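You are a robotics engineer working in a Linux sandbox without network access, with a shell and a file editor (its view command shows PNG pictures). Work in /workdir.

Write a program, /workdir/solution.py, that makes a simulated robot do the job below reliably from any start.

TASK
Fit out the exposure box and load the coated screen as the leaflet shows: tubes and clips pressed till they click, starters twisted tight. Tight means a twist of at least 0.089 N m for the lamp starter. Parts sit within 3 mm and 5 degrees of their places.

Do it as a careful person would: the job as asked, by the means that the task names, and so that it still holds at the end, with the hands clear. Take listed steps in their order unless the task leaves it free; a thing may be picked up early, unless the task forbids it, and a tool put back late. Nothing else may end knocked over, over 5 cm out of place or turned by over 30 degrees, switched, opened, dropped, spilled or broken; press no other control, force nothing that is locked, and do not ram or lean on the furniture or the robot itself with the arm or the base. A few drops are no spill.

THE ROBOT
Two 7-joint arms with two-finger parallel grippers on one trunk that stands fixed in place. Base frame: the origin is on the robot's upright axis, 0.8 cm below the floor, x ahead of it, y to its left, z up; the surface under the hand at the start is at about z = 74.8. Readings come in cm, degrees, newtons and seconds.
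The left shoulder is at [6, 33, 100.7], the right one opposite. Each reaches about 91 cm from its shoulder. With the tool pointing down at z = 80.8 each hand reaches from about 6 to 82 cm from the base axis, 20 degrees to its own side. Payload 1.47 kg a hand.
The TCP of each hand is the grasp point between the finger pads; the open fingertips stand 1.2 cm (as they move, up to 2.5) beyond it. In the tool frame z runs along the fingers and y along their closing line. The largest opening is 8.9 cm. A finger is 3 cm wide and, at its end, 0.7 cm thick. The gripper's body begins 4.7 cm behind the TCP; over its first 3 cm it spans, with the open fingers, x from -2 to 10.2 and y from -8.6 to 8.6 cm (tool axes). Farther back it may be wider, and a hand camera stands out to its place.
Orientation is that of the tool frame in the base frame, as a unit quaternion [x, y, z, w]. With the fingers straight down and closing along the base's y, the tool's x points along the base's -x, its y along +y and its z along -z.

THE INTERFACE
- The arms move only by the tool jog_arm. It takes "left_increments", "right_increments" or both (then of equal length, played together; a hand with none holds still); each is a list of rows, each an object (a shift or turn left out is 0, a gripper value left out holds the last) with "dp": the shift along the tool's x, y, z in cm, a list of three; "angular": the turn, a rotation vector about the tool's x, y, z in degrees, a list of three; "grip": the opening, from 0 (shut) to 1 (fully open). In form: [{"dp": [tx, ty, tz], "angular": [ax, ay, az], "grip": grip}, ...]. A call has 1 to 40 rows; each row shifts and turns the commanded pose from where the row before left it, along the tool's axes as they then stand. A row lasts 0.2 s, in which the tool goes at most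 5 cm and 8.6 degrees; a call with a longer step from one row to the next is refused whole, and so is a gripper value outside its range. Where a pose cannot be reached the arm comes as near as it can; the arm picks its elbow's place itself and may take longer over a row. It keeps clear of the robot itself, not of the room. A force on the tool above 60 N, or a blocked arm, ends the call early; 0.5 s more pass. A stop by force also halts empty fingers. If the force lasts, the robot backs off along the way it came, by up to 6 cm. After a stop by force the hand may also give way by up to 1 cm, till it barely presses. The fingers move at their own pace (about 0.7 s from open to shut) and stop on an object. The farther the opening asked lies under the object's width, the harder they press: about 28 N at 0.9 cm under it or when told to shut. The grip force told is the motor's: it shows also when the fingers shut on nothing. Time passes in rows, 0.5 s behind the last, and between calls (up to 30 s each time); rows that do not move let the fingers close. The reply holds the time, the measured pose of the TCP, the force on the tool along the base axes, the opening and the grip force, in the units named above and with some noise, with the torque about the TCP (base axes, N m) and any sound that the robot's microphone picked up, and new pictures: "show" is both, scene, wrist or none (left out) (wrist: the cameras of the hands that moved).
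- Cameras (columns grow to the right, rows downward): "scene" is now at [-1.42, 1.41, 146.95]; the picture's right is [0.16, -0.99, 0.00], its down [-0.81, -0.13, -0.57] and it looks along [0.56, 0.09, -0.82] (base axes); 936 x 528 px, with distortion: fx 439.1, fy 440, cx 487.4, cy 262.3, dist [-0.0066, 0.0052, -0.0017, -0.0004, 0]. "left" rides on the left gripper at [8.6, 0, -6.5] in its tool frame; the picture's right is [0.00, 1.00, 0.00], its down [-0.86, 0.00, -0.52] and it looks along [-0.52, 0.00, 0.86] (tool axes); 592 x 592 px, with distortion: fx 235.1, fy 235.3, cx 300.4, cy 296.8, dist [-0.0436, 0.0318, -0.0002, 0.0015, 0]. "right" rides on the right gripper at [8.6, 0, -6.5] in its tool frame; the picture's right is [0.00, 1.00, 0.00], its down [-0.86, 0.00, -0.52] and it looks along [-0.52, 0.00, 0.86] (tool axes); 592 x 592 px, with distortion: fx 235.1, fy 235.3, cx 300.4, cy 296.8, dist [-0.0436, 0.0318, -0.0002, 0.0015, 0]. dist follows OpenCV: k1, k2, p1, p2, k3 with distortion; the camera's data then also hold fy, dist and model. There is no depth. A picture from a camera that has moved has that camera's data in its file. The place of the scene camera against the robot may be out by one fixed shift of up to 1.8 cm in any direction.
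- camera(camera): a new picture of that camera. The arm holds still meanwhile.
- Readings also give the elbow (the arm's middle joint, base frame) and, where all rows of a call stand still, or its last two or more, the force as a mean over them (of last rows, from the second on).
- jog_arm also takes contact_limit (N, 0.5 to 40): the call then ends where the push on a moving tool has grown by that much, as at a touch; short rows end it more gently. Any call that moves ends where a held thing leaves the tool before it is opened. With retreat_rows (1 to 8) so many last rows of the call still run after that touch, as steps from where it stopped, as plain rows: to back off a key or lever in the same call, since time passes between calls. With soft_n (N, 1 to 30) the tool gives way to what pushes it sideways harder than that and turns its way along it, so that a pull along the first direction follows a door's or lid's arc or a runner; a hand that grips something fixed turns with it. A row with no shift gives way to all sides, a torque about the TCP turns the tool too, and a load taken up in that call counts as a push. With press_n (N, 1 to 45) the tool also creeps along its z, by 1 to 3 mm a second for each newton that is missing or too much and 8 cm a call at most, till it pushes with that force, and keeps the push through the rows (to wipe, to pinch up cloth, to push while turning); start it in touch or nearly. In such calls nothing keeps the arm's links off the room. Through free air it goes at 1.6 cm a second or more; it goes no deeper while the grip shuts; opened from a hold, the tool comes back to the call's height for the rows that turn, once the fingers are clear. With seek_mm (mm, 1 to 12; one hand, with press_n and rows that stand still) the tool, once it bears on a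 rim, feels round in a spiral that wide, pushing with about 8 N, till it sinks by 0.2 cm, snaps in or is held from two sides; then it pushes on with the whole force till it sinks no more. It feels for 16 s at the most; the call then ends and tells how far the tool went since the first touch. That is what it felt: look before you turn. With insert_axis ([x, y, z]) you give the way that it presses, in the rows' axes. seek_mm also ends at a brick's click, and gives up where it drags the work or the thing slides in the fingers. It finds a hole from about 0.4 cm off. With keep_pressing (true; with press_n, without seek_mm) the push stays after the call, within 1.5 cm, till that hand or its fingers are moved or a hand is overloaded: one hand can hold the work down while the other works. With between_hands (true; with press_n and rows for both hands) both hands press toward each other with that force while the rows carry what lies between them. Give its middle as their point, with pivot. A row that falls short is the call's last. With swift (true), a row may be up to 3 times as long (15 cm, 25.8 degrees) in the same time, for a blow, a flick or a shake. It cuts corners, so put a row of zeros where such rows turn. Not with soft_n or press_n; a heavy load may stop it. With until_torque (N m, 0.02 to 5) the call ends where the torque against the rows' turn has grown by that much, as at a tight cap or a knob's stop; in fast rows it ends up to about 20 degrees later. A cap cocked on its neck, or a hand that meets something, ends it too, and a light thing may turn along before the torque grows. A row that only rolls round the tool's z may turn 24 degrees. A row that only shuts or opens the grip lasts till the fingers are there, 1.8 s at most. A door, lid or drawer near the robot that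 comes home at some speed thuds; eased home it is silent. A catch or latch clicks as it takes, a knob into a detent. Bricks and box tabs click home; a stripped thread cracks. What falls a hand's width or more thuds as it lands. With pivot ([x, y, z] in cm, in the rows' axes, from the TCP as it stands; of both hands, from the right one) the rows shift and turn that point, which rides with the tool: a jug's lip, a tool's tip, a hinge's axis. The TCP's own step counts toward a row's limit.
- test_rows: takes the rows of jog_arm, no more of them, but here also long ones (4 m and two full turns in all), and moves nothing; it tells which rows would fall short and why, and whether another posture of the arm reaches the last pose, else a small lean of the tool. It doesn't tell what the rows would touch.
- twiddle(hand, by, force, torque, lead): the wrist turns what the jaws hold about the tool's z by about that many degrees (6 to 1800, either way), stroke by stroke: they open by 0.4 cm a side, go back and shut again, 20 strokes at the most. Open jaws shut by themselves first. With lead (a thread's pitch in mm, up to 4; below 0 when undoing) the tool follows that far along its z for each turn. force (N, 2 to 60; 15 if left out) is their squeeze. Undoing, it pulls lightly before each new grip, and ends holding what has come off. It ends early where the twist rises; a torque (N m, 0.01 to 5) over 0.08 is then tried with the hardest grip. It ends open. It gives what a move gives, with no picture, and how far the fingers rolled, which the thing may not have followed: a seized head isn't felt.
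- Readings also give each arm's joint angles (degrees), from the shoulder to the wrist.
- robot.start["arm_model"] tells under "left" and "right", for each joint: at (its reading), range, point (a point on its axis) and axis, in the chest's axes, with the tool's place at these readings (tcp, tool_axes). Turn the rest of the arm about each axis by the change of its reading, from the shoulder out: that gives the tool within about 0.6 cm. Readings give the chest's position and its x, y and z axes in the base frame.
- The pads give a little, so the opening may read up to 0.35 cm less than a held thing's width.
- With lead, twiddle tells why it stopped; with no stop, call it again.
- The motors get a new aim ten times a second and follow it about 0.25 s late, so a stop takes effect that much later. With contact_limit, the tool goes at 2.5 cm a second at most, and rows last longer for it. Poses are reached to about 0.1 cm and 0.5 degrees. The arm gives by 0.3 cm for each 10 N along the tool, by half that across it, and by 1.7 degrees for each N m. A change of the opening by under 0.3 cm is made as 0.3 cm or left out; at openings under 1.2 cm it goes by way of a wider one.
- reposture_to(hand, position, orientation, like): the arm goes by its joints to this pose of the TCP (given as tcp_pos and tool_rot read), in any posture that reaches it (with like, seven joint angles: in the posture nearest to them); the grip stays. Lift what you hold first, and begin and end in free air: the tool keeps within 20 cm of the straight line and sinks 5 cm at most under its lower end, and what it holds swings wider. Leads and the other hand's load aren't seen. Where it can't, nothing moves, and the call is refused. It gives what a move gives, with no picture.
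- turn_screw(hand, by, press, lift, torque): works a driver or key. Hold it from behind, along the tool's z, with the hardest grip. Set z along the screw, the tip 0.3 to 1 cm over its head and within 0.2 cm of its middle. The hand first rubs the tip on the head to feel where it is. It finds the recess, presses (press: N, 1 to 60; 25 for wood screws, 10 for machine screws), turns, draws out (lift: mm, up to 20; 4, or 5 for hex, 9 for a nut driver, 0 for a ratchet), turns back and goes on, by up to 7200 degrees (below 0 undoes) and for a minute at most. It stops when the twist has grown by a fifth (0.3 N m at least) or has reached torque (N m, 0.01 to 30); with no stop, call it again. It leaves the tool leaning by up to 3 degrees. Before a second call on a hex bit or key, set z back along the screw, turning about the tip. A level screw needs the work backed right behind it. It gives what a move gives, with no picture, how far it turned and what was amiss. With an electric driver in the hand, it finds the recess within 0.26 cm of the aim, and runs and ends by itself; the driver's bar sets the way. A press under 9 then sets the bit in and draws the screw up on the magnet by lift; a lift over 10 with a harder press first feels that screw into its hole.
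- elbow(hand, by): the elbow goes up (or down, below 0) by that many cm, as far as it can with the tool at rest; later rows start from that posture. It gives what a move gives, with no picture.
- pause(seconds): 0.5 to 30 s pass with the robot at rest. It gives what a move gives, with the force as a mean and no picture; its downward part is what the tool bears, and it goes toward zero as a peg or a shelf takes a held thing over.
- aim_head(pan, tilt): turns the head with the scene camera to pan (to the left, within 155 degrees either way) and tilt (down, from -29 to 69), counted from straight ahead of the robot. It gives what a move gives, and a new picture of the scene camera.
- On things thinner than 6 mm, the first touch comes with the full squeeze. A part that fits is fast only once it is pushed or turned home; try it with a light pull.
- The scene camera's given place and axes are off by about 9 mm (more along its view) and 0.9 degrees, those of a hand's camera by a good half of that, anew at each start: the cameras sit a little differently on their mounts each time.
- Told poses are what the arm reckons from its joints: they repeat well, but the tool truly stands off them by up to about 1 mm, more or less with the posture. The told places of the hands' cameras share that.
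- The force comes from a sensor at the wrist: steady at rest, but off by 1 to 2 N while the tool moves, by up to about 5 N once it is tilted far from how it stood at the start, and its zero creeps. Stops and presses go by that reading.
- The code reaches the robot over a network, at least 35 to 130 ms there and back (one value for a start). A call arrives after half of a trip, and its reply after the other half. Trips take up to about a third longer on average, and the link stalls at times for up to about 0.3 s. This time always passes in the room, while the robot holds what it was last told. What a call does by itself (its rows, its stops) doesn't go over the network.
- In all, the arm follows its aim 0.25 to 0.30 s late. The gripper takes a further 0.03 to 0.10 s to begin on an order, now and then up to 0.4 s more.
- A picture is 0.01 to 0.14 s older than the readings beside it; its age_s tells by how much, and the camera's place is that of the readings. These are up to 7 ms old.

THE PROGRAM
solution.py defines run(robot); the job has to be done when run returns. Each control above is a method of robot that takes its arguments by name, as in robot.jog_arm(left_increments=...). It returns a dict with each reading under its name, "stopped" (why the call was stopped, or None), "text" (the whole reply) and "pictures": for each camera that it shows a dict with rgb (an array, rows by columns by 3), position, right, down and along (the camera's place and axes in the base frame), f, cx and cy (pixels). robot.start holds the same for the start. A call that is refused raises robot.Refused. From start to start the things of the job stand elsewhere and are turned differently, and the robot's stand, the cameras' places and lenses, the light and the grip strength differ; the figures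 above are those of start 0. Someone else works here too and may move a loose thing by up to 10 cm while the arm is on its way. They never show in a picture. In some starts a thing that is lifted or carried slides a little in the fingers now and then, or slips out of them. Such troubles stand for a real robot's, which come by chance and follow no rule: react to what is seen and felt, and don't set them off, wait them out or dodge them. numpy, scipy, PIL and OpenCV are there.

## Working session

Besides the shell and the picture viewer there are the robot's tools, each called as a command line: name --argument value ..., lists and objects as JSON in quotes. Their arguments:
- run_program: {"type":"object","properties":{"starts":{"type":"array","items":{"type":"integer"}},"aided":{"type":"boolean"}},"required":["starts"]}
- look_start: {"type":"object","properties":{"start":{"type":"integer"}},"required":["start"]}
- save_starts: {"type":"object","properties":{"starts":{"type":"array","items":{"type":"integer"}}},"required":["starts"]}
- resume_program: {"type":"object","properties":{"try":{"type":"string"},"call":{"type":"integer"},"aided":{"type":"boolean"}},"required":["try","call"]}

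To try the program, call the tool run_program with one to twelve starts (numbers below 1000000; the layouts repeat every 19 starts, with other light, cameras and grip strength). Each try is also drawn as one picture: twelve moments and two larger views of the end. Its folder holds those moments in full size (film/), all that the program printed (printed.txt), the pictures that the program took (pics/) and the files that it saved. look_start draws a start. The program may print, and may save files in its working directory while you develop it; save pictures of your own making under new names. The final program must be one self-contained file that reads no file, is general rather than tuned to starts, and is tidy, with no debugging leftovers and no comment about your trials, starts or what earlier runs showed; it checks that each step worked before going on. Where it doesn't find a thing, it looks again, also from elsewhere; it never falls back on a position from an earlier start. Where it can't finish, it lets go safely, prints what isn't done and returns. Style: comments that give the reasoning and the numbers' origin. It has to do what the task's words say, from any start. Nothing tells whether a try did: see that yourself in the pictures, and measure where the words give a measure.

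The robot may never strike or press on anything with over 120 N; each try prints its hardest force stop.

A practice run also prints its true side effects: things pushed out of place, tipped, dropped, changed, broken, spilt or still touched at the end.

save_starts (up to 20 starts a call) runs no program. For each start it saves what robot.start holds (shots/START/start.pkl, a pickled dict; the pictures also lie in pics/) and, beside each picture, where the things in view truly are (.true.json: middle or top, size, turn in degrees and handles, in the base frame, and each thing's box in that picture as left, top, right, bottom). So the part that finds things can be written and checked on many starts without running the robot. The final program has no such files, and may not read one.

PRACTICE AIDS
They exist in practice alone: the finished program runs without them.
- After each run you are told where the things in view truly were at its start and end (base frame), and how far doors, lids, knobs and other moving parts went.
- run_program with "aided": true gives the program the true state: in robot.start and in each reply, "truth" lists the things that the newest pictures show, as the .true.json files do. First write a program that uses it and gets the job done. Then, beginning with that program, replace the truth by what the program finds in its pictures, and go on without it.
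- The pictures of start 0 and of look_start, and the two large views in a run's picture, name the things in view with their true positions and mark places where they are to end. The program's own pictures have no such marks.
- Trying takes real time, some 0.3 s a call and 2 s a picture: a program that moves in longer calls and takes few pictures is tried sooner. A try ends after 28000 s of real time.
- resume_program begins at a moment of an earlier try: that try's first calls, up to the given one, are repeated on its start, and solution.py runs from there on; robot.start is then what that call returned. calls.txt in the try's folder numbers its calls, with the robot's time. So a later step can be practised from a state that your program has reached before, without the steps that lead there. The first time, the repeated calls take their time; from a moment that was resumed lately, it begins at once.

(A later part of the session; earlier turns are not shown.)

```bash
cd /workdir; wc -l dev/p*.py; cat dev/p6_job.py
```

```text
   275 dev/p1_geom.py
   202 dev/p2_models.py
   302 dev/p3_vision.py
   237 dev/p4_arm.py
   449 dev/p5_bench.py
   576 dev/p6_job.py
    13 dev/pic.py
  2054 total


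# ---------------------------------------------------------------- the job

TIGHT = 0.089  # N m, from the task
TOUCH = 3.0  # N: a clear touch that shifts nothing
BEARABLE = 50  # N cm; a moment of 70 or more prises the fingers open
SEATED = 0.2  # cm: the task allows 0.3, and the cameras are good to about 0.1


class Job:
    """The work itself: looking, taking, placing and checking, and getting over mishaps."""

    def __init__(self, robot):
        self.robot = robot
        self.troubles = (Trouble, robot.Refused)
        self.arms = [Arm(robot, side) for side in ("left", "right")]
        self.bench = Bench()
        self.planner = Planner(self.bench, self.arms)
        self.focus = None  # where work was last done: the first place to look when something is amiss
        self.attempt = None  # the arm and the tool's pose of that work

    # -- getting about

    def other(self, arm):
        return self.arms[arm is self.arms[0]]

    def rest_pose(self, arm):
        """Out to its own side, where it is clear of the other arm and of the head's view."""
        return arm.polar(32, 45 * arm.sign, BENCH_GUESS + 32)

    def park(self, arm):
        if norm(arm.pose.p - self.rest_pose(arm).p) > 3:
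            self.swing_to(arm, self.rest_pose(arm))

    def travel(self, arm, goal, opening=None):
        """One arm works at a time, so the two cannot meet."""
        self.park(self.other(arm))
        self.swing_to(arm, goal, opening)
        # Passing the upright, the upper arm may turn over, which brings the first joint near its stop.
        if abs(arm.joints[2]) > 90 and not arm.part:
            self.unwind(arm)
            self.swing_to(arm, goal)

    def swing_to(self, arm, goal, opening=None):
        """An arm that ends farther off than its play and its load explain has run into a joint's stop."""
        pace = 0.5 if arm.part and arm.lever() > 5 else 1.0  # a jolt could prise it from the fingers
        for _ in range(3):
            arm.go(*self.planner.route(arm, goal), shift=pace * ROW_SHIFT, turning=pace * ROW_TURN, opening=opening)
            arm.raise_elbow()
            miss = arm.pose.step_to(goal)
            if norm(miss[:3]) < 1.5 and norm(miss[3:]) < 4:
                return
            self.unwind(arm)
        raise Trouble("the arm does not get where it should")

    def unwind(self, arm):
        """Get the joints away from their stops. With the upper arm upright, that hardly moves the hand."""
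        high = arm.polar(50, heading(arm.pose.p - arm.shoulder), self.bench.level + 31)
        arm.go(*self.planner.route(arm, high))
        with contextlib.suppress(self.robot.Refused):
            arm.reposture(high)

    # -- looking

    def looks(self, arm, poses):
        views = []
        for pose in poses:
            self.travel(arm, pose, FULL_OPENING)
            views.append(arm.look())
        return views

    def sweep(self, arm):
        """Four pictures from above that cover all that the arm can reach."""
        poses = [arm.polar(radius, outward * arm.sign, self.bench.level + 29, 180, 0, 25)
                 for radius, outward in ((52, -42), (60, -10), (58, 25), (37, 10))]
        return self.looks(arm, [pose for pose in poses if self.bench.room(hand_cloud(8.0), [pose])[0] > 2])

    def look_at_box(self, arm):
        return self.looks(arm, self.planner.viewpoints(arm, self.bench.box.pose([0, 0, 4]), 34))

    def glances(self):
        """Pictures of the whole bench, one by one as they are needed: from the head, then from the hands."""
        for aside, tilt in ((0, 48), (-20, 42), (20, 54)):
            reply = self.robot.aim_head(pan=self.robot.start["head pan, tilt"][0] + aside, tilt=tilt)
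            yield View(reply["pictures"]["scene"])
        for arm in () if self.bench.box else self.arms:
            yield from self.sweep(arm)

    def find_box(self):
        """A first place for the box and for the leaflet behind it, good to some 3 cm."""
        bench, leaflets = self.bench, []
        for view in self.glances():
            bench.box = bench.box or next(iter(bench.find(BOX, [view], 1, [0], (2, 2, 2, 1, 1, 4))), None)
            if bench.box:
                behind = ((bench.box.pose.p[0] + 10, 115), both(45, bench.box.pose.p[1]))
                leaflets = bench.find(LEAFLET, [view], 1, [0], (2, 2, 0.5, FIXED, FIXED, 6), behind)
                if leaflets:
                    break
        if not bench.box:
            raise Trouble("the exposure box is not to be seen")
        drop = (BENCH_GUESS - bench.level) * UP  # the head's camera knows its own height less well than that
        bench.fixtures += [leaflet.at(leaflet.pose.moved(drop)) for leaflet in leaflets]
        bench.box.pose = flat(bench.box.pose.p + drop, bench.box.pose.yaw)

    def calibrate(self, arm, views, sigma):
        """Find how the hand's camera sits, and with that where the box truly is and which way round.

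        The head's 3 cm are up to 32 pixels in these pictures."""
        box = self.bench.box
        box.pose, _ = fit(box, views, [], sigma, (32, 20, 14, 10, 6, 4), mount=arm.mount)
        box.pose = max((box.pose, box.pose @ flat(yaw=180)), key=lambda p: fit(box.at(p), views, [], sigma, (3, 2))[1])
        box.pose, share = fit(box, views, [], sigma, (3, 2, 2), mount=arm.mount)
        if share < SURE:
            raise Trouble(f"the {arm.side} camera does not make out the box")

    def survey(self):
        """Find the box, calibrate both hands' cameras on it, and find the parts in the same pictures."""
        for arm in reversed(self.arms):
            arm.reposture(self.rest_pose(arm))
        self.find_box()
        views, sigma = [], (2, 2, 2, FIXED, FIXED, 3)
        for arm in sorted(self.arms, key=lambda a: norm(a.shoulder - self.bench.box.pose.p)):
            own = self.look_at_box(arm) + self.sweep(arm)
            self.calibrate(arm, [v for v in own if v.sees(self.bench.box.pose.p, [])], sigma)
            views, sigma = views + own, (0.05, 0.05, 0.03, FIXED, FIXED, 0.1)  # the arms agree to a millimetre
        self.bench.review(views)
        self.bench.note_spots()

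    def look_again(self, kind):
        """Bring the picture of the bench up to date: first where work was last done, then everywhere."""
        bench = self.bench
        # A part may lie on a board, on the box's floor, on the pane or the pad, or on the guides of its seat.
        on_guides = (bench.base(kind).pose @ kind.seats[0]).p[2] - kind.rests[0].p[2] + kind.lead / 2
        tops = [on_guides] + [p.pose.p[2] + top for p in bench.fitted.values()
                              for under, top in ((PANE, 0.5), (PAD, 3.0)) if p.kind is under]
        grounds = [0.7 * BOARD, 1.5, 3.0, *np.unique(np.round(vec(*tops) - bench.level))]
        if self.focus is not None:
            arm = min(self.arms, key=lambda a: norm(a.shoulder - self.focus))
            views = self.looks(arm, self.planner.viewpoints(arm, vec(*self.focus[:2], bench.level + 3), 30))
            area = [both(14 + kind.size, middle) for middle in self.focus[:2]]  # someone may move a thing by 10 cm
            bench.review(views, grounds, area=area, tumbled=True)
        if bench.missing(kind):
            views = [view for arm in self.arms for view in self.look_at_box(arm) + self.sweep(arm)]
            bench.review(views, grounds, least=LIKELY, tumbled=True)  # the closer look before taking it will tell

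    def aside(self, arm, pose):
        """A pose 7 cm to one side: a picture from there and one from the pose itself give depth."""
        poses = [pose.moved(7 * k * unit(pose.R[:, 1] * LEVEL)) for k in SIDES]
        score = np.minimum(arm.solve(poses)[1], 20 * (self.bench.room(hand_cloud(6.0), poses) - 1.5))
        return poses[np.argmax(score)] if score.max() > -3 else pose

    # -- taking

    def locate(self, part, views):
        """Fix a loose part from the newest views. Tells whether it lay still, for someone may move it."""
        bench, before = self.bench, part.pose
        if len(outline(part, views[-1], bench.things(part))[0]) <= 12:  # something is in front of it
            return True
        pose, share = bench.refit(part, views[-1:], (0.5, 0.5, 0.1, 2, 2, 4), (9, 5, 3, 2))
        part.pose, still = pose, norm(pose.p - before.p) < 0.8
        if len(views) > 1 and share > PRESENT:
            # A wrong height, too, makes it seem to move, but then one pose suits both views. The screen may
            # have been dragged onto a board, which from so near shifts its edges by up to 14 pixels.
            jointly = bench.measure(part, views, (14, 9, 6, 4, 3, 2, 2) if part.kind is SCREEN else (4, 3, 2, 2))
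            still = still or jointly > share
            part.pose, share = (part.pose, jointly - 0.05) if still else (pose, share)
        if share < PRESENT:
            bench.forget(part)
            raise Trouble(f"the {part.kind.name} is not where it was")
        return still

    def pick(self, part, take, put):
        """Take a part, unless it lies so differently from what was thought that a new plan is needed."""
        arm, hold = take.arm, take.hold
        tool = take.pose @ hold.tool
        part.pose, self.focus, self.attempt = take.pose, take.pose.p, (arm, tool)
        clear = self.bench.top_of(part) + 1.2
        high = max(clear + 2, 9)  # over every loose part, wherever someone may have put it
        self.travel(arm, self.aside(arm, self.bench.over(tool, high)), take.opening)
        views = [arm.look()]
        self.locate(part, views)
        arm.go(self.bench.over(part.pose @ hold.tool, high), shift=2.0)
        self.descend(arm, self.bench.over(part.pose @ hold.tool, clear))
        views.append(arm.look())
        still = self.locate(part, views)
        if not still or norm(part.pose.p - take.pose.p) > 1.0 or angle_between(part.pose.axis, take.pose.axis) > 8:
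            return False
        tool = part.pose @ hold.tool
        arm.settle(self.bench.over(tool, clear - 0.7))
        self.descend(arm, tool.moved(0.25 * UP))
        arm.tare()
        arm.settle(tool)
        if arm.push[2] > 1.5:  # a fingertip is on a board's edge
            arm.nudge(UP * (arm.push[2] / STIFFNESS[2] + 0.15))
        self.close_on(arm, part, hold)
        self.bench.loose.remove(part)
        if hold in DRAGGING:
            return True
        if part.kind is PANE:
            self.tip_up(arm, min(take.tip, put.tip), take.slide)
        arm.go(arm.pose.moved(4 * UP), shift=1.0)
        part.weight = max(-arm.push[2], 0) * (0.6 if part.tip else 1)  # a lid's far edge bears the rest
        if arm.lever() > 5:  # it will sag, and the way must allow for that
            self.measure_grasp(arm)
        return True

    def tip_up(self, arm, steepest, slide):
        """Weigh the pane while its far edge still rests, and tip it up till the fingers can bear its leverage.

        Its middle lies 10.7 cm from the pads, 8 degrees below the level."""
        part, level = arm.part, arm.part.pose
        arm.nudge(0.8 * UP)
        about_edge = 100 * arm.moment + np.cross(arm.pose.p - level(HINGE * LEVEL), arm.push)
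        weight = max(about_edge @ level.R[:, 0] / HINGE[1], 1.0)
        part.tip = np.clip(np.degrees(np.arccos(min(BEARABLE / (10.7 * weight), 1))) - 8, 0, steepest)
        if part.tip:
            self.tip(arm, level, part.tip, slide)

    def tip(self, arm, level, degrees, slide=0.0):
        """Turn the held pane like a lid, till it stands at that angle over its level pose."""
        now = angle_between(arm.part.pose.axis, level.axis)
        angles = np.linspace(now, degrees, 2 + int(abs(now - degrees) / 2))
        arm.go(*(level @ tipped(angle, slide) @ arm.grasp.inv() for angle in angles), shift=1.0)

    def descend(self, arm, pose):
        """Go gently, and back out if anything is in the way. A tipped pane may come to rest on its far edge."""
        start = arm.pose
        arm.go(pose, shift=0.5, turning=4.0, contact_limit=5 + (arm.part.weight if arm.part and arm.part.tip else 0))
        if norm(arm.pose.p - pose.p) > 0.5:
            arm.go(start, shift=1.0)
            raise Trouble("something is in the hand's way")

    def close_on(self, arm, part, hold):
        """Shut the fingers; the opening must then be the part's width, but for the 0.35 cm that the pads give."""
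        opening = arm.width
        arm.grip(0)
        if abs(arm.width - hold.width) > 0.4:
            arm.grip(opening)
            raise Trouble(f"the fingers did not close on the {part.kind.name}")
        grasp = arm.pose.inv() @ part.pose
        pinched = grasp(hold.tool(PINCH))
        arm.part, arm.hold, arm.grasp = part, hold, grasp.moved([0, -pinched[1], 0])  # the pads centre it

    def measure_grasp(self, arm, suspect=False):
        """See how the part sits in the fingers now. Returns the picture, with the part as cover."""
        view, part = arm.look(), arm.part
        part.pose = fit_in_hand(part, arm.pose, view, self.bench.things(), suspect)
        arm.grasp = arm.pose.inv() @ part.pose
        view.hand.append(part.at(part.pose))
        return view

    def hand_over(self, giver, hold):
        """Pass a starter between the hands, from a crosswise hold to one from its end or back.

        The two tools meet in a V in front of the chest, each on its own half of the starter."""
        taker, part = self.other(giver), giver.part
        across = giver if giver.hold is CROSSWISE else taker
        meeting = aimed([45, 0, self.bench.level + 21], -90 * across.sign, (0, -48)) @ CROSSWISE.tool.inv()
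        self.travel(giver, meeting @ giver.hold.tool)
        self.focus = meeting.p
        self.measure_grasp(giver)
        slid = (giver.hold.tool @ giver.grasp).p
        if norm(slid) > 0.6:  # too little of it would be left for the taker
            raise Trouble("the starter has slid in the fingers")
        # Along the starter the taker keeps 0.08 cm more from the giver's fingers, wherever the starter is.
        tool = giver.pose @ giver.hold.tool.inv() @ Pose([*slid[:2], 0.08]) @ hold.tool
        if hold is CROSSWISE:
            tool = tool.moved(-0.16 * meeting.axis)
        way_in = tool.axis if hold is CROSSWISE else -meeting.axis
        self.swing_to(taker, tool.moved(-9 * way_in), hold.width + 1.4)
        taker.settle(tool.moved(-3 * way_in))
        self.descend(taker, tool)
        self.close_on(taker, part, hold)
        giver.let_go()
        giver.grip(hold.width + 1.2)
        giver.go(giver.pose.moved(-6 * giver.pose.axis if giver is across else 6 * meeting.axis), shift=1.5)

    # -- placing

    def hover(self, put, goal, lead, again=False):
        """Bring the held part to just over the place where its guides begin; return the tool's last pose.

        goal() gives the part's pose in its place, by what is known at the time."""
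        bench, arm, part = self.bench, put.arm, put.arm.part

        def above(height):
            """A heavy pane keeps its far edge down; 2.5 degrees raise its tab by 1 cm."""
            return (goal() @ tipped(2.5 * height) if part.tip else goal().moved(height * UP)) @ arm.grasp.inv()

        self.focus, self.attempt, views = goal().p, (arm, goal() @ arm.hold.tool), []
        if not again:
            pose = goal().moved((lead + 3) * UP) @ tipped(part.tip, put.slide) @ arm.grasp.inv()
            self.travel(arm, bench.over(pose, 9.2, arm.grasp(part.cloud)))
        if part.tip:
            self.tip(arm, goal(), 10, put.slide)
        for height in (lead + 3.0, lead + 0.5):
            if views or again:
                self.descend(arm, above(height))
            views.append(self.measure_grasp(arm, again))
            if bench.box.hull.distance(bench.box.pose.local(goal().p)) < 3:
                bench.follow_box(views)
        arm.settle(above(0.7 if part.tip else height))
        arm.tare()
        arm.clicked = False
        return above(0)

    def feel_for_hole(self, arm, force):
        """Whether the part sank into a hole nearby, or proved to be in one."""
        reply = arm.jog([STILL] * 3, press_n=force, seek_mm=4, insert_axis=(-UP @ arm.pose.R).tolist())
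        arm.jog([STILL] * 2)
        return "sank" in (reply["stopped"] or "")

    def push_home(self, arm, tool):
        """A push fit may need up to 42 N. It gets what it needs in stages, all under the robot's stop at 60."""
        arm.press(tool, 16)
        for force in (26, 35, 44, 52):
            if not arm.clicked and arm.push[2] > 8:
                arm.shove(force)
        return arm.clicked

    def seat_tube(self, arm, tool):
        """Between its two holders there is only 0.15 cm of play; on top of one it stops 1.9 cm high."""
        return arm.press(tool, TOUCH) < 1.0 and arm.press(tool, 2 * TOUCH) < 0.4

    def click_in(self, arm, tube):
        """Press a tube home from above with the shut fingertips; between the pads it would slide at 28 N."""
        clear = arm.pose
        tool = self.bench.over(tube.pose @ arm.hold.tool, self.bench.top_of(tube), hand_cloud(0.0))
        arm.grip(0)
        arm.settle(tool.moved(0.5 * UP))
        arm.tare()
        self.push_home(arm, tool)
        arm.relax()
        arm.go(clear, shift=1.0)
        if not arm.clicked:
            raise Trouble("the tube does not click")

    def seat_clip(self, arm, tool):
        """Its hole is tight; on top of the stud it stops 1 cm high."""
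        if arm.press(tool, TOUCH) > 0.6 and not arm.clicked:
            self.feel_for_hole(arm, 12)
        return arm.pose.p[2] - tool.p[2] < 0.85 and self.push_home(arm, tool)

    def seat_starter(self, arm, tool):
        """A bayonet: a quarter turn clockwise to a stop, turned on till the twist is well over TIGHT.

        Upside down, a starter turns freely."""
        if arm.press(tool, TOUCH) > 0.2 and not self.feel_for_hole(arm, 8):
            return False
        part, start, turned, twist = arm.part, arm.pose, 0.0, 0.0
        for _ in range(70):
            if turned > 120 or (turned > 80 and twist > 2 * TIGHT):
                break
            # Against the stop each degree adds 0.6 N m, so the steps are small where it may come.
            near_stop = turned > 86 and (turned < 93 or twist > 0.35 * TIGHT)
            spin = vec(0, 0, 0, 0, 0, -0.6 if near_stop else -8 if turned < 76 else -3)
            if start.step_to(arm.pose)[5] < -40 and not self.planner.allows(arm, arm.pose.nudged(spin, part.pose.p)):
                self.wind_back(arm, start)
            before, step = arm.pose, arm.pose.step_to(arm.pose.nudged(spin, part.pose.p))
            arm.nudge(step[:3] + 0.7 * (arm.push - 4 * UP) / STIFFNESS, step[3:])
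            turned -= before.step_to(arm.pose)[5]
            twist = (arm.moment + np.cross(arm.pose.p - part.pose.p, arm.push) / 100)[2]
            self.twists = getattr(self, "twists", []) + ["%.0f:%.2f" % (turned, twist)]  #DEV
        # It would turn as freely on the socket's rim, but there it stands 0.5 cm higher.
        part.upside_down = twist < 0.4 * TIGHT and arm.pose.p[2] - tool.p[2] < 0.3
        return twist > 1.15 * TIGHT

    def wind_back(self, arm, start):
        """Take a new grip on a half-turned starter, with the hand as it was at the start."""
        arm.relax()
        back, part = arm.pose.step_to(start)[5], arm.let_go()
        arm.grip(arm.hold.width + 0.6)
        arm.go(*(arm.pose.nudged(vec(0, 0, 0, 0, 0, back * k / 12), part.pose.p) for k in range(1, 13)))
        part.pose = part.pose.nudged(vec(0, 0, 0, 0, 0, back))
        self.close_on(arm, part, arm.hold)

    def lay_in(self, arm, tool):
        """The pane, screen, pad and weights lie loose between guides, with about 0.15 cm of play.

        What has come down on a low guide slips off it when it is moved round in a small ring. The pad's
        guides are high enough to be felt. A weight is left alone once it is in, or it would drag the pad."""
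        kind, force = arm.part.kind, arm.part.weight + TOUCH / 2
        high = arm.press(tool, force)
        if high > min(kind.lead, 0.8) + 0.3:
            return False
        # Out to a little more than the play, once round in seven steps, and back to the middle.
        for k, radius in enumerate([0, 0] if kind is PAD else [0.1, 0.16] + [0.22] * 7 + [0.12] * 3 + [0, 0]):
            miss = flat(tool.p, 52 * k)([radius, 0, 0]) - arm.pose.p
            if kind is WEIGHT and (-miss[2] < max(0.18, high - 0.18) or norm(arm.push[:2]) > 0.6 * force):
                break
            arm.nudge(miss * LEVEL + (arm.push - force * UP) / STIFFNESS)
            self.twists = getattr(self, "twists", []) + ["%.2f:%.1f/%.1f" % (arm.pose.p[2] - tool.p[2], norm(arm.push[:2]), arm.push[2])]  #DEV
        return arm.pose.p[2] - tool.p[2] < 0.45

    def release(self, arm, opening):
        """Open and rise straight up; the part is a loose thing again till it has been checked."""
        arm.relax()
        part = arm.let_go()
        self.bench.loose.append(part)
        arm.grip(opening)
        arm.go(self.bench.over(arm.pose, self.bench.top_of(part) + 1.5), shift=1.0)
        return part

    def set_down(self, put):
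        """Lay a part down on the way, pressing just enough to be sure that it rests."""
        arm = put.arm
        arm.press(self.hover(put, lambda: put.pose, 0.6), arm.part.weight + TOUCH / 2)
        return self.release(arm, put.opening)

    def drag(self, put):
        """Bring the screen nearer, with the held end 1.3 cm up so that it passes over a board's edge."""
        arm, start = put.arm, put.arm.part.pose
        self.focus = put.pose.p
        way = [start @ swung(angle) for angle in np.linspace(0, wrap(put.pose.yaw - start.yaw), 12)] + [put.pose]
        first, *others = (pose @ swung(0, 2.5) @ arm.grasp.inv() for pose in way)
        arm.go(first, shift=0.5)
        arm.go(*others, contact_limit=6)
        arm.go(arm.part.pose @ swung(0, -2.2) @ arm.grasp.inv(), shift=0.3, contact_limit=6)
        self.release(arm, put.opening)

    def turn_over(self, arm):
        """Lay an upside-down starter on the board, to be taken by its other end."""
        self.hand_over(arm, CROSSWISE)
        put = self.planner.put_down(self.other(arm))
        if not put:
            raise Trouble("there is no place to lay the starter down")
        part = self.set_down(put)
        part.pose, part.ends_known, part.upside_down = part.pose @ END_FOR_END, True, False

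    def place(self, put, seat):
        """Fit the held part into a seat; it counts as fitted only once that has been heard, felt or seen."""
        arm, bench = put.arm, self.bench
        part, kind, base = arm.part, arm.part.kind, bench.base(arm.part.kind)
        within = base.pose.inv() @ put.pose
        fasten = {TUBE: self.seat_tube, STARTER: self.seat_starter, CLIP: self.seat_clip}.get(kind)
        # The first try aims nearer to the box's middle than the base lies, so that the play of stacked parts
        # does not add up. The last two aim off along the tool's x, the way that the camera judges worst.
        inward = 0.6 * (bench.box.pose.p - base.pose.p) * LEVEL
        bias = 0.07 if kind is WEIGHT else 0  # by so much a weight is nearer to the hand's camera than it looks
        for tries, off in enumerate((0, 0, 0.15, -0.15)):
            tool = self.hover(put, lambda: base.pose @ within, kind.lead, again=tries > 0)
            tool = tool.moved((off - bias) * unit(tool.R[:, 0] * LEVEL) + inward * (tries == 0))
            if (fasten(arm, tool) or self.holds_fast(arm, tool)) if fasten else self.lay_in(arm, tool):
                break
            if not part.tip:
                arm.go(arm.pose.moved((kind.lead + 3) * UP), shift=0.5)
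            if part.upside_down:
                self.turn_over(arm)
                return
        else:
            raise Trouble(f"the {kind.name} does not go home")
        self.release(arm, put.opening)
        part.pose = base.pose @ within
        if kind is TUBE and not arm.clicked:
            self.click_in(arm, part)
        if not fasten:  # the others have told by a click or by their twist that they are home
            self.check_laid(arm, part, within)
        bench.loose.remove(part)
        bench.fitted[seat] = part

    def holds_fast(self, arm, tool):
        """Whether a part is home after all: it clicks as the push eases, or sits low and stands a light pull."""
        arm.relax()
        for _ in range(5 if arm.pose.p[2] - tool.p[2] < 0.35 else 0):
            if arm.clicked or arm.push[2] < -2.5:
                arm.nudge(arm.push / STIFFNESS)
                return True
            arm.bear(-1.5)
        return arm.clicked

    def check_laid(self, arm, part, within):
        """Measure the part against its seat from two sides. If it is off it stays loose, to be taken again."""
        views = [arm.look()]
        raised = self.bench.over(arm.pose.moved(4 * UP), 13)
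        arm.go(raised, self.aside(arm, raised), shift=2.0)
        views.append(arm.look())
        self.bench.follow_box(views)
        base = self.bench.base(part.kind)
        if base.kind is PAD:  # it lies loose itself
            base.pose = fit(base, views, self.bench.things(), (0.1, 0.1, FIXED, FIXED, FIXED, 0.3))[0]
        if not self.bench.lies_at(part, base.pose @ within, views, SEATED):
            raise Trouble(f"the {part.kind.name} is not in its place")

    # -- the whole

    def empty_hands(self):
        """Put down whatever is held: on a known level spot, or else gently on what lies below."""
        for arm in self.arms:
            with contextlib.suppress(*self.troubles):
                put = arm.part and self.planner.put_down(arm)
                if put and not arm.part.tip:
                    self.set_down(put)
            if arm.part:
                part, self.focus = arm.part, arm.part.pose.p
                with contextlib.suppress(*self.troubles):
                    arm.go(arm.pose.moved(UP * (self.bench.level - arm.pose.p[2])), shift=0.3, contact_limit=TOUCH)
                    if part.tip:
                        self.tip(arm, part.pose @ tipped(-angle_between(part.pose.axis, UP)), 1)
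                    self.release(arm, arm.width + 1.0)

    def deliver(self, move):
        """What is left of a move once its part is held."""
        if move.put.arm is not move.take.arm:
            self.hand_over(move.take.arm, move.put.hold)
        if move.seat:
            self.place(move.put, move.seat)
        elif move.put.hold in DRAGGING:
            self.drag(move.put)
        else:
            self.set_down(move.put)

    def fit_all(self, kind):
        """One step of the leaflet. After any mishap: hands empty, look again, plan again.

        A part needs 4 moves at the most. Four times that, or mishap upon mishap, means that it cannot be done."""
        bench, moves, mishaps, replans, unsure = self.bench, 0, 0, 0, False
        while bench.empty_seats(kind):
            moves += 1
            if moves > 16 * len(kind.seats) or mishaps > 4 + 2 * len(kind.seats):
                raise Trouble(f"not every {kind.name} can be fitted")
            try:
                if unsure or bench.missing(kind) == len(bench.empty_seats(kind)):
                    self.look_again(kind)
                unsure = False
                move = self.planner.next_move(kind)
                replans = 0 if self.pick(move.part, move.take, move.put) else replans + 1
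                if not replans:
                    self.deliver(move)
                elif replans > 2:
                    raise Trouble(f"the {kind.name} seems to lie differently at each look")
            except self.troubles as trouble:
                print(f"Looking again, since {trouble}.")
                if self.attempt and mishaps:  # a first mishap is put down to chance
                    self.planner.failures.append(self.attempt)
                self.empty_hands()
                if getattr(trouble, "place", None) is not None:
                    self.focus = trouble.place
                mishaps, replans, unsure = mishaps + 1, 0, True

    def inspect(self):
        """A last look from three sides at all that is not under the pane, against the task's 0.3 cm."""
        bench = self.bench
        views = self.look_at_box(min(self.arms, key=lambda arm: norm(arm.shoulder - bench.box.pose.p)))
        bench.follow_box(views)
        for seat, part in list(bench.fitted.items()):
            if ORDER.index(part.kind) > ORDER.index(PANE) and not bench.lies_at(part, part.pose, views, 0.3):
                bench.loose.append(bench.fitted.pop(seat))

    def do_all(self):
        self.survey()
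        for kind in ORDER:
            self.fit_all(kind)
        self.inspect()
        for _ in range(2):
            if self.bench.empty_seats(WEIGHT) and not self.bench.empty_seats(PAD):  # a lean shows only from the side
                self.fit_all(WEIGHT)
                self.inspect()

    def finish(self):
        """Let go, take the hands away, and tell what is not done."""
        self.empty_hands()
        for arm in self.arms:
            with contextlib.suppress(*self.troubles):
                self.park(arm)
        undone = [f"{len(seats)} x {kind.name}" for kind in ORDER if (seats := self.bench.empty_seats(kind))]
        print(f"Not fitted: {', '.join(undone)}." if undone else "All parts are fitted.")


def run(robot):
    job = Job(robot)
    try:
        job.do_all()
    except Exception as trouble:  # whatever ends the job, the robot must still let go and report
        print(f"Stopped, since {trouble}.")
    job.finish()
```

```bash
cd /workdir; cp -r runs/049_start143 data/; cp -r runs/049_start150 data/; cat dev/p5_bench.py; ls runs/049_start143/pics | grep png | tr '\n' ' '
```

```text
# ---------------------------------------------------------------- what stands where

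BENCH_GUESS = 74.0  # the bench's stated height over the floor; good to 1 cm, and used till the box is measured
WORK_AREA = ((15, 110), (-85, 105))  # all that the two arms can reach in front of the robot
LOOSE = (0.5, 0.5, 0.4, 15, 15, 15)  # how far a found thing may be off its first guess, cm and degrees
FIXED = 1e-3  # in place of one of those: not at all


class Bench:
    """What is known to stand where."""

    def __init__(self):
        self.box = None
        self.fixtures = [Thing(TRUNK, Pose())]
        self.loose = []
        self.fitted = {}  # seat: the part in it
        self.spots = collections.defaultdict(list)  # kind: (thing, pose on it) where it can be put down meanwhile
        self.mirages = collections.defaultdict(list)  # kind: places where one was not there on a closer look

    @property
    def level(self):
        return self.box.pose.p[2] if self.box else BENCH_GUESS

    def things(self, but=None):
        return [t for t in (self.box, *self.fixtures, *self.loose, *self.fitted.values()) if t and t is not but]

    def base(self, kind):
        """The thing that parts of this kind sit on."""
        return self.box if kind.base is BOX else self.fitted[kind.base.seats[0]]

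    def squatter(self, kind, seat):
        """A loose part that lies at this seat without being properly in it."""
        place = self.base(kind).pose(seat.p)
        return next((part for part in self.loose if part.kind is kind and norm(part.pose.p - place) < 3), None)

    def empty_seats(self, kind):
        return [seat for seat in kind.seats if seat not in self.fitted]

    def missing(self, kind):
        return len(kind.seats) - sum(t.kind is kind for t in self.things())

    def gap(self, points, but=None):
        """How near the points come to the box, the leaflet or a part."""
        return min((thing.distance(points).min() for thing in self.things(but) if thing.kind), default=3)

    def room(self, cloud, poses, but=None):
        """For each pose, how near the points that ride with it (one cloud, or one each) come to anything.

        More than 3 cm is of no account, which spares most of the work."""
        clouds = np.broadcast_to(cloud, (len(poses), *np.shape(cloud)[-2:]))
        points = np.vstack([pose(own) for pose, own in zip(poses, clouds)])
        gaps = points[:, 2] - self.level
        low, high = points.min(0) - 3, points.max(0) + 3
        for thing in self.things(but):
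            corners = thing.pose(thing.hull.cloud())
            if (corners.max(0) > low).all() and (corners.min(0) < high).all():
                near = points[:, 2] < corners[:, 2].max() + 3
                gaps[near] = np.minimum(gaps[near], thing.distance(points[near]))
        return np.minimum(gaps.reshape(len(poses), -1).min(1), 3)

    def top_of(self, part):
        """How high the part reaches over the bench."""
        return part.pose(part.cloud)[:, 2].max() - self.level

    def over(self, pose, height, cloud=hand_cloud(4.0)):
        """The pose raised, if need be, till the lowest point that rides with it is that high over the bench."""
        return pose.moved(UP * max(self.level + height - pose(cloud)[:, 2].min(), 0))

    def find(self, kind, views, count, grounds, sigma=LOOSE, area=WORK_AREA, least=SURE, tumbled=False):
        """Up to `count` things of a kind, besides the known ones, that show that share of their outline.

        What has `tumbled` may lean on something, so the likeliest places are then tried at a slant too."""
        def near(pose):
            return sorted((view for view in views if view.shows(view.project(pose.p), -20)),
                          key=lambda view: norm(view.pose.p - pose.p))

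        def merit(result):
            """A place that has misled before needs more to speak for it."""
            return result[1] - 0.1 * sum(norm(result[0].p - p) < 2 for p in self.mirages[kind])

        known, tried, found = self.things(), [], []
        for ground, rest in itertools.product(grounds, kind.rests):
            for pose in suggest(kind, rest, views, known, self.level + ground, area, count + 5):
                if len(near(pose)) >= min(len(views), 2):
                    tried.append(fit(kind.at(pose), near(pose), known, sigma))
        for _ in range(2 if tumbled else 0):
            tried.sort(key=merit, reverse=True)
            if sum(merit(result) > 0.6 for result in tried) < count:
                tried[:5] = [self.refit(kind.at(pose), near(pose)[:5], (1, 1, 1, 15, 15, 15), (10, 6, 3, 2),
                                        (12,) if kind.size > 5 else (30, 60, 100)) for pose, _ in tried[:5]]
        for result in sorted(tried, key=merit, reverse=True):
            thing = kind.at(result[0])
            points = thing.pose(thing.cloud)
            gap = min([self.gap(points)] + [other.distance(points).min() for other in found])
            apart = min((norm(other.pose.p - thing.pose.p) for other in known + found if other.kind is kind), default=9)
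            # Deeper in a thing than a fit can be off, or nearer to its like than any two can lie, it is that thing.
            if merit(result) > least and gap > -0.55 and apart > 1.2:
                found.append(thing)
        self.tried = tried  #DEV
        return found[:count]

    def refit(self, part, views, sigma, reaches, tilts=()):
        """Like fit(), but also from poses to which the outline would not lead: slid along itself, or tilted."""
        def attempt(guess):
            """A pose that reaches into the bench hides a part of its outline there, and must not gain by that."""
            pose, share = fit(part.at(guess), views, self.things(part), sigma, reaches)
            return pose, share / 2 if tilts and pose(part.cloud)[:, 2].min() < self.level - 0.3 else share

        pose, share = attempt(part.pose)
        level = part.levelled(pose, part.kind.rests[:1])
        guesses = [level.nudged(np.r_[0, 0, 0, flat(yaw=yaw)([tilt, 0, 0])], pose(part.solids[0].middle))
                   for tilt in tilts for yaw in range(0, 360, 60)]
        if share < 0.8:  # a fit draws in from about 0.65 cm, so guesses 1.3 cm apart leave no gap
            guesses += [pose.moved(1.3 * k * way) for way in pose.R.T[part.hull.half > 7]
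                        for k in (-4, -3, -2, -1, 1, 2, 3, 4)]
        for other, better in map(attempt, guesses):
            if better > share + 0.03:
                pose, share = other, better
        return pose, share

    def measure(self, part, views, reaches=(6, 3, 2, 2)):
        """Fix a loose part from two or more views; returns the share of its outline that they show.

        It lies level or is propped on a board's edge. Any much smaller tilt is noise."""
        pose, share = self.refit(part, views, LOOSE, reaches, (17,) if part.kind is CLIP else ())
        if angle_between(pose.axis, part.levelled(pose).axis) < 0.75 * np.degrees(BOARD / (2 * part.kind.size)):
            pose = fit(part.at(part.levelled(pose)), views, self.things(part), (*LOOSE[:3], FIXED, FIXED, 5), (2, 2))[0]
        part.pose = pose
        return share

    def forget(self, part):
        self.loose.remove(part)
        self.mirages[part.kind].append(part.pose.p)

    def review(self, views, grounds=(0.7 * BOARD,), **search):
        """Bring the loose parts up to date with the views: forget what has gone and find what is missing."""
        def plain(part):
            return [view for view in views if view.sees(part.pose(part.hull.middle), self.things(part))]

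        if not views:
            return
        self.recover_box([view for view in views if view.sees(self.box.pose.p, [])])
        for part in self.loose[:]:
            if len(plain(part)) > 1 and self.measure(part, plain(part)) < LIKELY:
                self.loose.remove(part)
        for kind in (SCREEN, PANE, PAD, TUBE, CLIP, WEIGHT, STARTER):  # the plainest first: they explain most
            found = self.find(kind, views, self.missing(kind), grounds, **search) if self.missing(kind) else []
            self.loose += found
            for part in found:
                self.measure(part, plain(part), (3, 2))

    def note_spots(self):
        """Places that are known to be level: where something lies level, under the tubes, and on the pane.

        A small part counts as level within 2.5 degrees, a long one within 8."""
        for part in self.loose:
            if part.kind is TUBE:
                rack = Thing(RACK, flat(part.pose.p, heading(part.pose.axis)))
                self.fixtures.append(rack)
                self.add_spots(rack, flat([0, 0, -1.3]), (STARTER, CLIP, WEIGHT))
            if part.kind is PANE:
                for j, k in itertools.product(SIDES, SIDES):
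                    self.add_spots(part, flat([10 * j, 4.5 * k, 0.5]), (STARTER, CLIP))
                for yaw in (0, 45, -45):
                    self.add_spots(part.at(part.pose), flat(yaw=yaw), (SCREEN, PAD))
            if part.kind is TUBE or part.pose.axis[2] > 0.99 + 0.009 * (not part.kind.period):
                self.spots[part.kind].append((part.at(part.pose), Pose()))

    def add_spots(self, thing, place, kinds):
        """On a slope, what can roll is only laid along the fall."""
        ways = heading(UP @ thing.pose.R) + np.arange(0, 360, 90 if thing.pose.axis[2] > 0.9999 else 180)
        for kind in kinds:
            self.spots[kind] += [(thing, place @ flat(yaw=yaw) @ rest) for rest in kind.rests
                                 for yaw in ((0,) if rest.axis[2] > 0.9 else ways)]

    def lies_at(self, part, goal, views, limit):
        """Measure a part, and tell whether it is within `limit` cm of a pose, and 15 degrees for each cm."""
        guesses = [goal]
        if part.kind is WEIGHT:  # with its foot on the ring it leans back by 8 degrees, so its knob looks right
            guesses += [goal.nudged(np.r_[0.25 * UP, flat(yaw=yaw)([8, 0, 0])], goal(5 * UP))
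                        for yaw in range(0, 360, 60)]
        fits = [fit(part.at(guess), views, self.things(part), (0.3, 0.3, 0.2, 2, 2, 2)) for guess in guesses]
        pose, share = max(fits, key=lambda result: result[1] + 0.08 * (result is fits[0]))  # chance gives 0.08
        off = goal.step_to(pose)
        there = share > PRESENT and max(norm(off[:2]), abs(off[2]), norm(off[3:]) / 15) < limit
        part.pose = goal.nudged(off * [1, 1, 0, 0, 0, 1]) if there else pose
        return there

    def move_box(self, pose):
        """The fitted parts go along with the box."""
        step, pivot = self.box.pose.step_to(pose), self.box.pose.p
        for thing in (self.box, *self.fitted.values()):
            thing.pose = thing.pose.nudged(step, pivot)

    def follow_box(self, views):
        """Fix the box anew. Each arm's told poses are off in their own way, and pressing can shift it."""
        pose, share = fit(self.box, views, self.things(), (0.3, 0.3, 0.1, FIXED, FIXED, 0.5),
                          riders=list(self.fitted.values()))
        if share < LIKELY:
            raise Trouble("the box is not where it was")
        self.move_box(pose)

    def recover_box(self, views):
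        """If someone has moved the box, find it again: within its own half diagonal and 10 cm more."""
        def caught(reaches):
            pose, share = fit(self.box, views, self.things(), (1, 1, FIXED, FIXED, FIXED, 3), reaches,
                              riders=list(self.fitted.values()))
            self.move_box(pose if share > SURE else before)
            return share > SURE

        before = self.box.pose
        if len(views) < 2 or caught((6, 3, 2, 2)):
            return
        for guess in suggest(BOX, Pose(), views, [], self.level, [both(32, middle) for middle in before.p[:2]], 4):
            self.move_box(flat(guess.p, before.yaw + wrap(guess.yaw - before.yaw, 180)))
            if caught((14, 9, 6, 3, 2, 2)):
                return


# ---------------------------------------------------------------- planning

# pose: the part's, as it is held. tip, slide: how far and in which way the arm can tip the pane up there.
Option = collections.namedtuple("Option", "cost arm hold pose opening tip slide", defaults=(0, 0))
Move = collections.namedtuple("Move", "cost part take put seat")  # no seat: it is only put down on the way
NO_WAY = 1e3
IMPOSSIBLE = Move(NO_WAY, None, None, None, None)
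CLEARANCE = 1.2  # cm kept from everything on the way, for the arm cuts corners
DETOUR = 4.0  # the cost of putting a part down and taking it anew; 12 degrees of lean cost 1


def cost_of(choice):
    return choice.cost


def cheapest(pairs):
    """Of pairs of a key and an Option, a dict of the cheapest Option for each key."""
    return dict(sorted(pairs, key=lambda pair: -pair[1].cost))


class Planner:
    """Chooses arms, holds and ways that are within reach and clear of everything."""

    def __init__(self, bench, arms):
        self.bench, self.arms = bench, arms
        self.failures = []  # (arm, tool pose) of each try that went wrong, so that the next is made otherwise

    def options(self, part, poses, holds, taking, turns=(Pose(),)):
        """The cheapest Option for each arm and hold, of those that serve the part at one of the poses.

        `turns` are the poses, in its own frame, that the part is to be turned through there.
        The hand needs about 1 mm of room, as it is placed no better. What costs is lean (up to 60 degrees),
        less room than 0.7 cm, a covered camera, joints within 15 degrees of their limits, and an earlier failure."""
        pairs = [(hold, pose) for hold in holds for pose in poses if (pose @ hold.tool).axis[2] < -0.5]
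        if not pairs:
            return {}
        tools = [pose @ turned @ hold.tool for hold, pose in pairs for turned in turns]

        def least(values):
            return np.reshape(values, (len(pairs), -1)).min(1)

        # The fingers come in with 0.8 cm to spare on each side, or with 0.3 where it is cramped.
        gaps, widths = (1.6, 0.6), np.repeat([hold.width for hold, _ in pairs], len(turns))
        room = np.array([least(self.bench.room([hand_cloud(w + gap) for w in widths], tools, part)) for gap in gaps])
        cramp = np.where(room > 0.08, 4 * np.maximum(0.7 - room, 0), NO_WAY) + [[0.0], [1.0]]
        effort = cramp.min(0) + [hold.cost + angle_between((pose @ hold.tool).axis, -UP) / 12 for hold, pose in pairs]
        if taking:
            effort += NO_WAY * (least(self.bench.room([jaw_cloud(w) for w in widths], tools, part)) < 0.08)
            sights = unit([tool(CAMERA) + 2 * UP - poses[0].p for tool in tools])
            effort += 2.5 * (least(cast(self.bench.things(part), poses[0].p + 0.3 * UP, sights)[0]) < 15)
        usable = []
        for arm in self.arms:
            spare = least(np.minimum(arm.solve(tools)[1], arm.solve([t.moved(9 * UP) for t in tools])[1] + 4))
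            wound = -least(-np.abs(arm.bearings(tools) - 180))
            cost = effort + wound / 300 + np.where(spare > 0, np.maximum(15 - spare, 0) / 6, NO_WAY)
            for failed in (tool for who, tool in self.failures if who is arm):
                cost += DETOUR * (least([norm(t.p - failed.p) / 4 + norm(t.R - failed.R) for t in tools]) < 1)
            for k in np.flatnonzero(cost < NO_WAY):
                hold, pose = pairs[k]
                usable.append(((arm, hold), Option(cost[k], arm, hold, pose, hold.width + gaps[cramp[:, k].argmin()])))
        return cheapest(usable)

    def lifting_options(self, kind, *where):
        """The pane's weight is only known once it is held, so holds that can tip it up far are preferred."""
        if kind is not PANE:
            return self.options(*where)
        return cheapest((key, option._replace(cost=option.cost + (58 - tip) / 4 + slide, tip=tip, slide=slide))
                        for tip, slide in ((0, 0), *itertools.product((58, 46, 34), (0, 0.2, 0.42)))
                        for key, option in self.options(*where, [tipped(tip * k / 4, slide) for k in range(5)]).items())

    def twisting_options(self, *where):
        """A starter needs a good quarter turn, if need be in two strokes."""
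        return cheapest((key, option._replace(cost=option.cost + price)) for n, price in ((5, 0), (3, DETOUR))
                        for key, option in self.options(*where, [flat(yaw=-26 * k) for k in range(n)]).items())

    def takes(self, part, pose, either_end):
        """The Options for taking a part that lies in this pose."""
        kind = part.kind
        if kind is STARTER and abs(pose.axis[2]) < 0.7:  # its holds are made for a level frame
            poses = [p for p in kind.twins(pose, either_end) if abs(p.R[2, 1]) < 0.1]
            return self.options(part, poses, [CROSSWISE, *FETCHING], True)
        return self.lifting_options(kind, part, kind.twins(pose, kind is TUBE), kind.holds, True)

    def puts(self, kind, seat):
        """The Options for fitting a part into this seat."""
        goals = kind.twins(self.bench.base(kind).pose @ seat, kind is TUBE)
        where = self.bench.squatter(kind, seat), goals, kind.holds, False
        return self.twisting_options(*where) if kind is STARTER else self.lifting_options(kind, *where)

    def stopovers(self, part):
        """For each free spot, the Options for setting the part down there, or for taking it from there."""
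        result = []
        for thing, place in self.bench.spots[part.kind]:
            rest = thing.pose @ place
            points = rest(part.cloud)
            if self.bench.gap(points[points[:, 2] > points[:, 2].min() + 0.45], part) > 0.05:  # its foot may touch
                result.append(self.takes(part, rest, False))
        return result

    def put_down(self, arm):
        """The best Option for being rid of what an arm holds; an upside-down starter must then offer its other end."""
        def cost(put):
            takes = self.takes(part, put.pose @ END_FOR_END, False) if sockets else {}
            return put.cost + min((self.leg(None, None, takes, puts).cost for puts in sockets), default=0)

        part, key = arm.part, (arm, arm.hold)
        sockets = [self.puts(STARTER, seat) for seat in self.bench.empty_seats(STARTER) if part.upside_down]
        return min((there[key] for there in self.stopovers(part) if key in there), key=cost, default=None)

    @staticmethod
    def leg(part, seat, takes, puts, onward=0.0):
        """The cheapest Move without a stop: one hand and one hold, or a starter passed to the other hand."""
        pairs = [(take, puts[key]) for key, take in takes.items() if key in puts]
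        pairs += [(take, put) for take in takes.values() if take.hold is CROSSWISE
                  for put in puts.values() if put.arm is not take.arm and put.hold in STARTER.holds]
        return min((Move(take.cost + put.cost + onward, part, take, put, seat) for take, put in pairs),
                   key=cost_of, default=IMPOSSIBLE)

    def onward_costs(self, stopovers, puts):
        """For each stopover, the cost of going on from there to the seat, with one more stop at the most."""
        direct = [DETOUR + self.leg(None, None, there, puts).cost for there in stopovers]
        best = np.argsort(direct)[:6]
        return [min(cost, *(DETOUR + self.leg(None, None, there, stopovers[k], direct[k]).cost for k in best))
                for there, cost in zip(stopovers, direct)]

    def drags(self, screen, puts):
        """The Moves that swing the screen round on the bench and then pull it lengthwise, where there is room."""
        for pose, angle, pull in itertools.product(SCREEN.twins(screen.pose), (-45, -22, 0, 22, 45), (4, 15)):
            turns = [swung(angle * k / 4) for k in range(5)] + [swung(angle) @ Pose([pull, 0, 0])]
            if all(self.bench.gap((pose @ turned)(screen.cloud), screen) > 0.5 for turned in turns[1:]):
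                takes = self.options(screen, [pose], DRAGGING, True, turns).values()
                if takes:
                    take = min(takes, key=cost_of)
                    put = take._replace(pose=pose @ turns[-1])
                    onward = self.leg(None, None, self.takes(screen, put.pose, False), puts).cost
                    yield Move(take.cost + DETOUR + onward, screen, take, put, None)

    def best_move(self, part, seat, takes, puts, stopovers, onward):
        """The first leg of the cheapest way that gets a part to a seat."""
        if self.bench.squatter(part.kind, seat) not in (None, part):
            return IMPOSSIBLE
        askew = part.kind is CLIP and part.pose.axis[2] < 0.995  # its hole is tight, so better stand it level first
        moves = [self.leg(part, seat, takes, puts, 2 * DETOUR * askew),
                 *(self.leg(part, None, takes, there, cost) for there, cost in zip(stopovers, onward))]
        if part.kind is SCREEN and moves[0].cost > 1.5 * DETOUR and part.pose.axis[2] > 0.99:
            moves += self.drags(part, puts)
        return min(moves, key=cost_of)

    def next_move(self, kind):
        """Pair the loose parts with the empty seats as cheaply as can be, and begin with the easiest."""
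        parts = [part for part in self.bench.loose if part.kind is kind]
        seats = self.bench.empty_seats(kind)
        if not parts:
            raise Trouble(f"no {kind.name} is to be seen")
        takes = {part: self.takes(part, part.pose, not part.ends_known) for part in parts}
        puts = {seat: self.puts(kind, seat) for seat in seats}
        for roundabout in (False, True):
            stopovers = self.stopovers(parts[0].at(Pose())) if roundabout else []
            onward = {seat: self.onward_costs(stopovers, puts[seat]) for seat in seats}
            table = {(part, seat): self.best_move(part, seat, takes[part], puts[seat], stopovers, onward[seat])
                     for part in parts for seat in seats}
            moves = min(([table[pair] for pair in zip(parts, order)]
                         for order in itertools.permutations(seats, len(parts))),
                        key=lambda pairing: sum(move.cost for move in pairing))
            if max(move.cost for move in moves) < 2 * DETOUR:
                break
        move = min(moves, key=cost_of)
        if move.cost >= NO_WAY:  # perhaps they do not lie as was thought, so they are to be sought afresh
            for part in parts:
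                self.bench.forget(part)
            raise Trouble(f"no hand can take the {kind.name} to its place", parts[0].pose.p)
        return move

    def allows(self, arm, pose):
        """Whether a hand at work may go on to this pose; for that it may use 9 of the 12 degrees kept in reserve."""
        return arm.solve([pose])[1][0] > -9 and self.bench.room(hand_cloud(arm.hold.width), [pose])[0] > 0.08

    def with_hurdles(self, arm, poses):
        """The poses, raised wherever the screen would catch on something if it slid in the fingers and drooped.

        The box gives way to 5 N, so the screen would plough it aside. It can droop by about 25 degrees, or 7 cm,
        before it falls out. Elsewhere it is kept low, so that it cannot fall far."""
        drooped = [pose(arm.grasp(arm.part.cloud)) for pose in poses]
        for pose, points in zip(poses, drooped):
            points[:, 2] -= np.minimum(0.45 * np.linalg.norm((points - pose(PINCH))[:, :2], axis=1), 7)
        lifts, index = np.zeros(len(poses)), np.arange(len(poses))
        for _ in range(7):
            lifts += self.bench.room(drooped, [Pose(lift * UP) for lift in lifts]) < CLEARANCE
        ramps = 2.0 * np.maximum(np.abs(index - index[:, None]) - 1, 0)  # up in good time, by 2 cm a pose
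        return [pose.moved(lift * UP) for pose, lift in zip(poses, (lifts - ramps).max(1))]

    def route(self, arm, goal):
        """The lowest way to a pose that keeps the hand and its load clear of everything."""
        def passable(poses):
            spare = arm.solve([arm.pose, *poses])[1]
            return spare.min() >= min(spare[0] - 2, -9) and self.bench.room(cloud, poses).min() > CLEARANCE

        cloud = hand_cloud(np.ceil(min(arm.width, 8.0)))
        if arm.part:
            cloud = np.vstack([cloud, arm.grasp(arm.part.cloud)])
        # 8.5 cm is over any loose part, also one that was moved unseen.
        for height, tuck in itertools.product((8.5, 10, 11.5, 14, 16, 18, 23, 29), (99, 72, 64, 55, 46)):
            poses = arm.route(*(self.bench.over(pose, height, cloud) for pose in (arm.pose, goal)), tuck)
            if passable(poses):
                raised = self.with_hurdles(arm, poses) if arm.part and arm.part.kind is SCREEN else poses
                if raised is poses or passable(raised):
                    return raised + [goal]
        raise Trouble("there is no free way for the arm")

    def viewpoints(self, arm, target, distance, number=3):
        """Poses from which the hand's camera sees a point, from as different sides as the arm allows."""
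        poses, flaws = [], []
        for yaw, lean, more in itertools.product(range(0, 360, 12), (0, 20, -15, -30), (0, 8)):
            tool = aimed((0, 0, 0), yaw, (0, lean))
            # A ray 24 degrees off the tool's axis passes the fingers well.
            poses.append(tool.moved(target - tool(CAMERA + (distance + more) * turn([0, -24, 0])[:, 2])))
            flaws.append(abs(lean) / 3 + more)
        usable = (arm.solve(poses)[1] > 5) & (self.bench.room(hand_cloud(8.0), poses) > 2.9)
        usable &= [norm((pose.p - arm.shoulder)[:2]) > 26 for pose in poses]  # nearer in, the arm folds onto itself
        poses, flaws = [pose for pose, ok in zip(poses, usable) if ok], np.array(flaws)[usable]
        if not poses:
            return []
        eyes = np.array([pose(CAMERA) for pose in poses])
        chosen = [int(np.argmin(arm.bearings(poses) / 8 + flaws))]
        while len(chosen) < number:
            apart = np.min([np.linalg.norm(eyes - eyes[k], axis=1) for k in chosen], 0)
            chosen.append(int(np.argmax(apart - flaws)))
        return sorted((poses[k] for k in chosen), key=lambda pose: arm.bearings([pose])[0])
000_left.png 000_right.png 000_scene.png 004_scene.png 007_left.png 010_left.png 012_left.png 015_left.png 017_left.png 020_left.png 022_left.png 027_right.png 031_right.png 034_right.png 037_right.png 039_right.png 042_right.png 044_right.png 049_left.png 052_left.png 064_left.png 067_left.png 114_left.png 117_left.png 130_left.png 133_left.png 179_left.png 182_left.png 195_left.png 197_left.png 243_left.png 246_left.png 250_right.png 253_right.png 255_right.png 259_left.png 262_left.png 275_left.png 277_left.png 316_left.png 319_left.png 330_left.png 343_right.png 345_right.png 396_right.png 408_left.png 410_left.png 425_left.png 428_left.png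 441_left.png 444_left.png 446_left.png 449_right.png 452_right.png 465_right.png 477_left.png 480_left.png 521_left.png 523_left.png 525_left.png 529_left.png 531_left.png 533_left.png 536_left.png 538_left.png 541_left.png 543_left.png 545_left.png 547_left.png 549_left.png 551_left.png 553_left.png 555_left.png 560_right.png 562_right.png 565_right.png 567_right.png 569_right.png 571_right.png 573_right.png 577_left.png 579_left.png 581_left.png 583_left.png 585_left.png 587_left.png 589_left.png 592_left.png 594_left.png 596_left.png 600_right.png 603_right.png 605_right.png 607_right.png 609_right.png 611_right.png 613_right.png 617_left.png 619_left.png 621_left.png 623_left.png 625_left.png 627_left.png 630_left.png 632_left.png 634_left.png 636_left.png 639_left.png 641_left.png 643_left.png 645_left.png 
```

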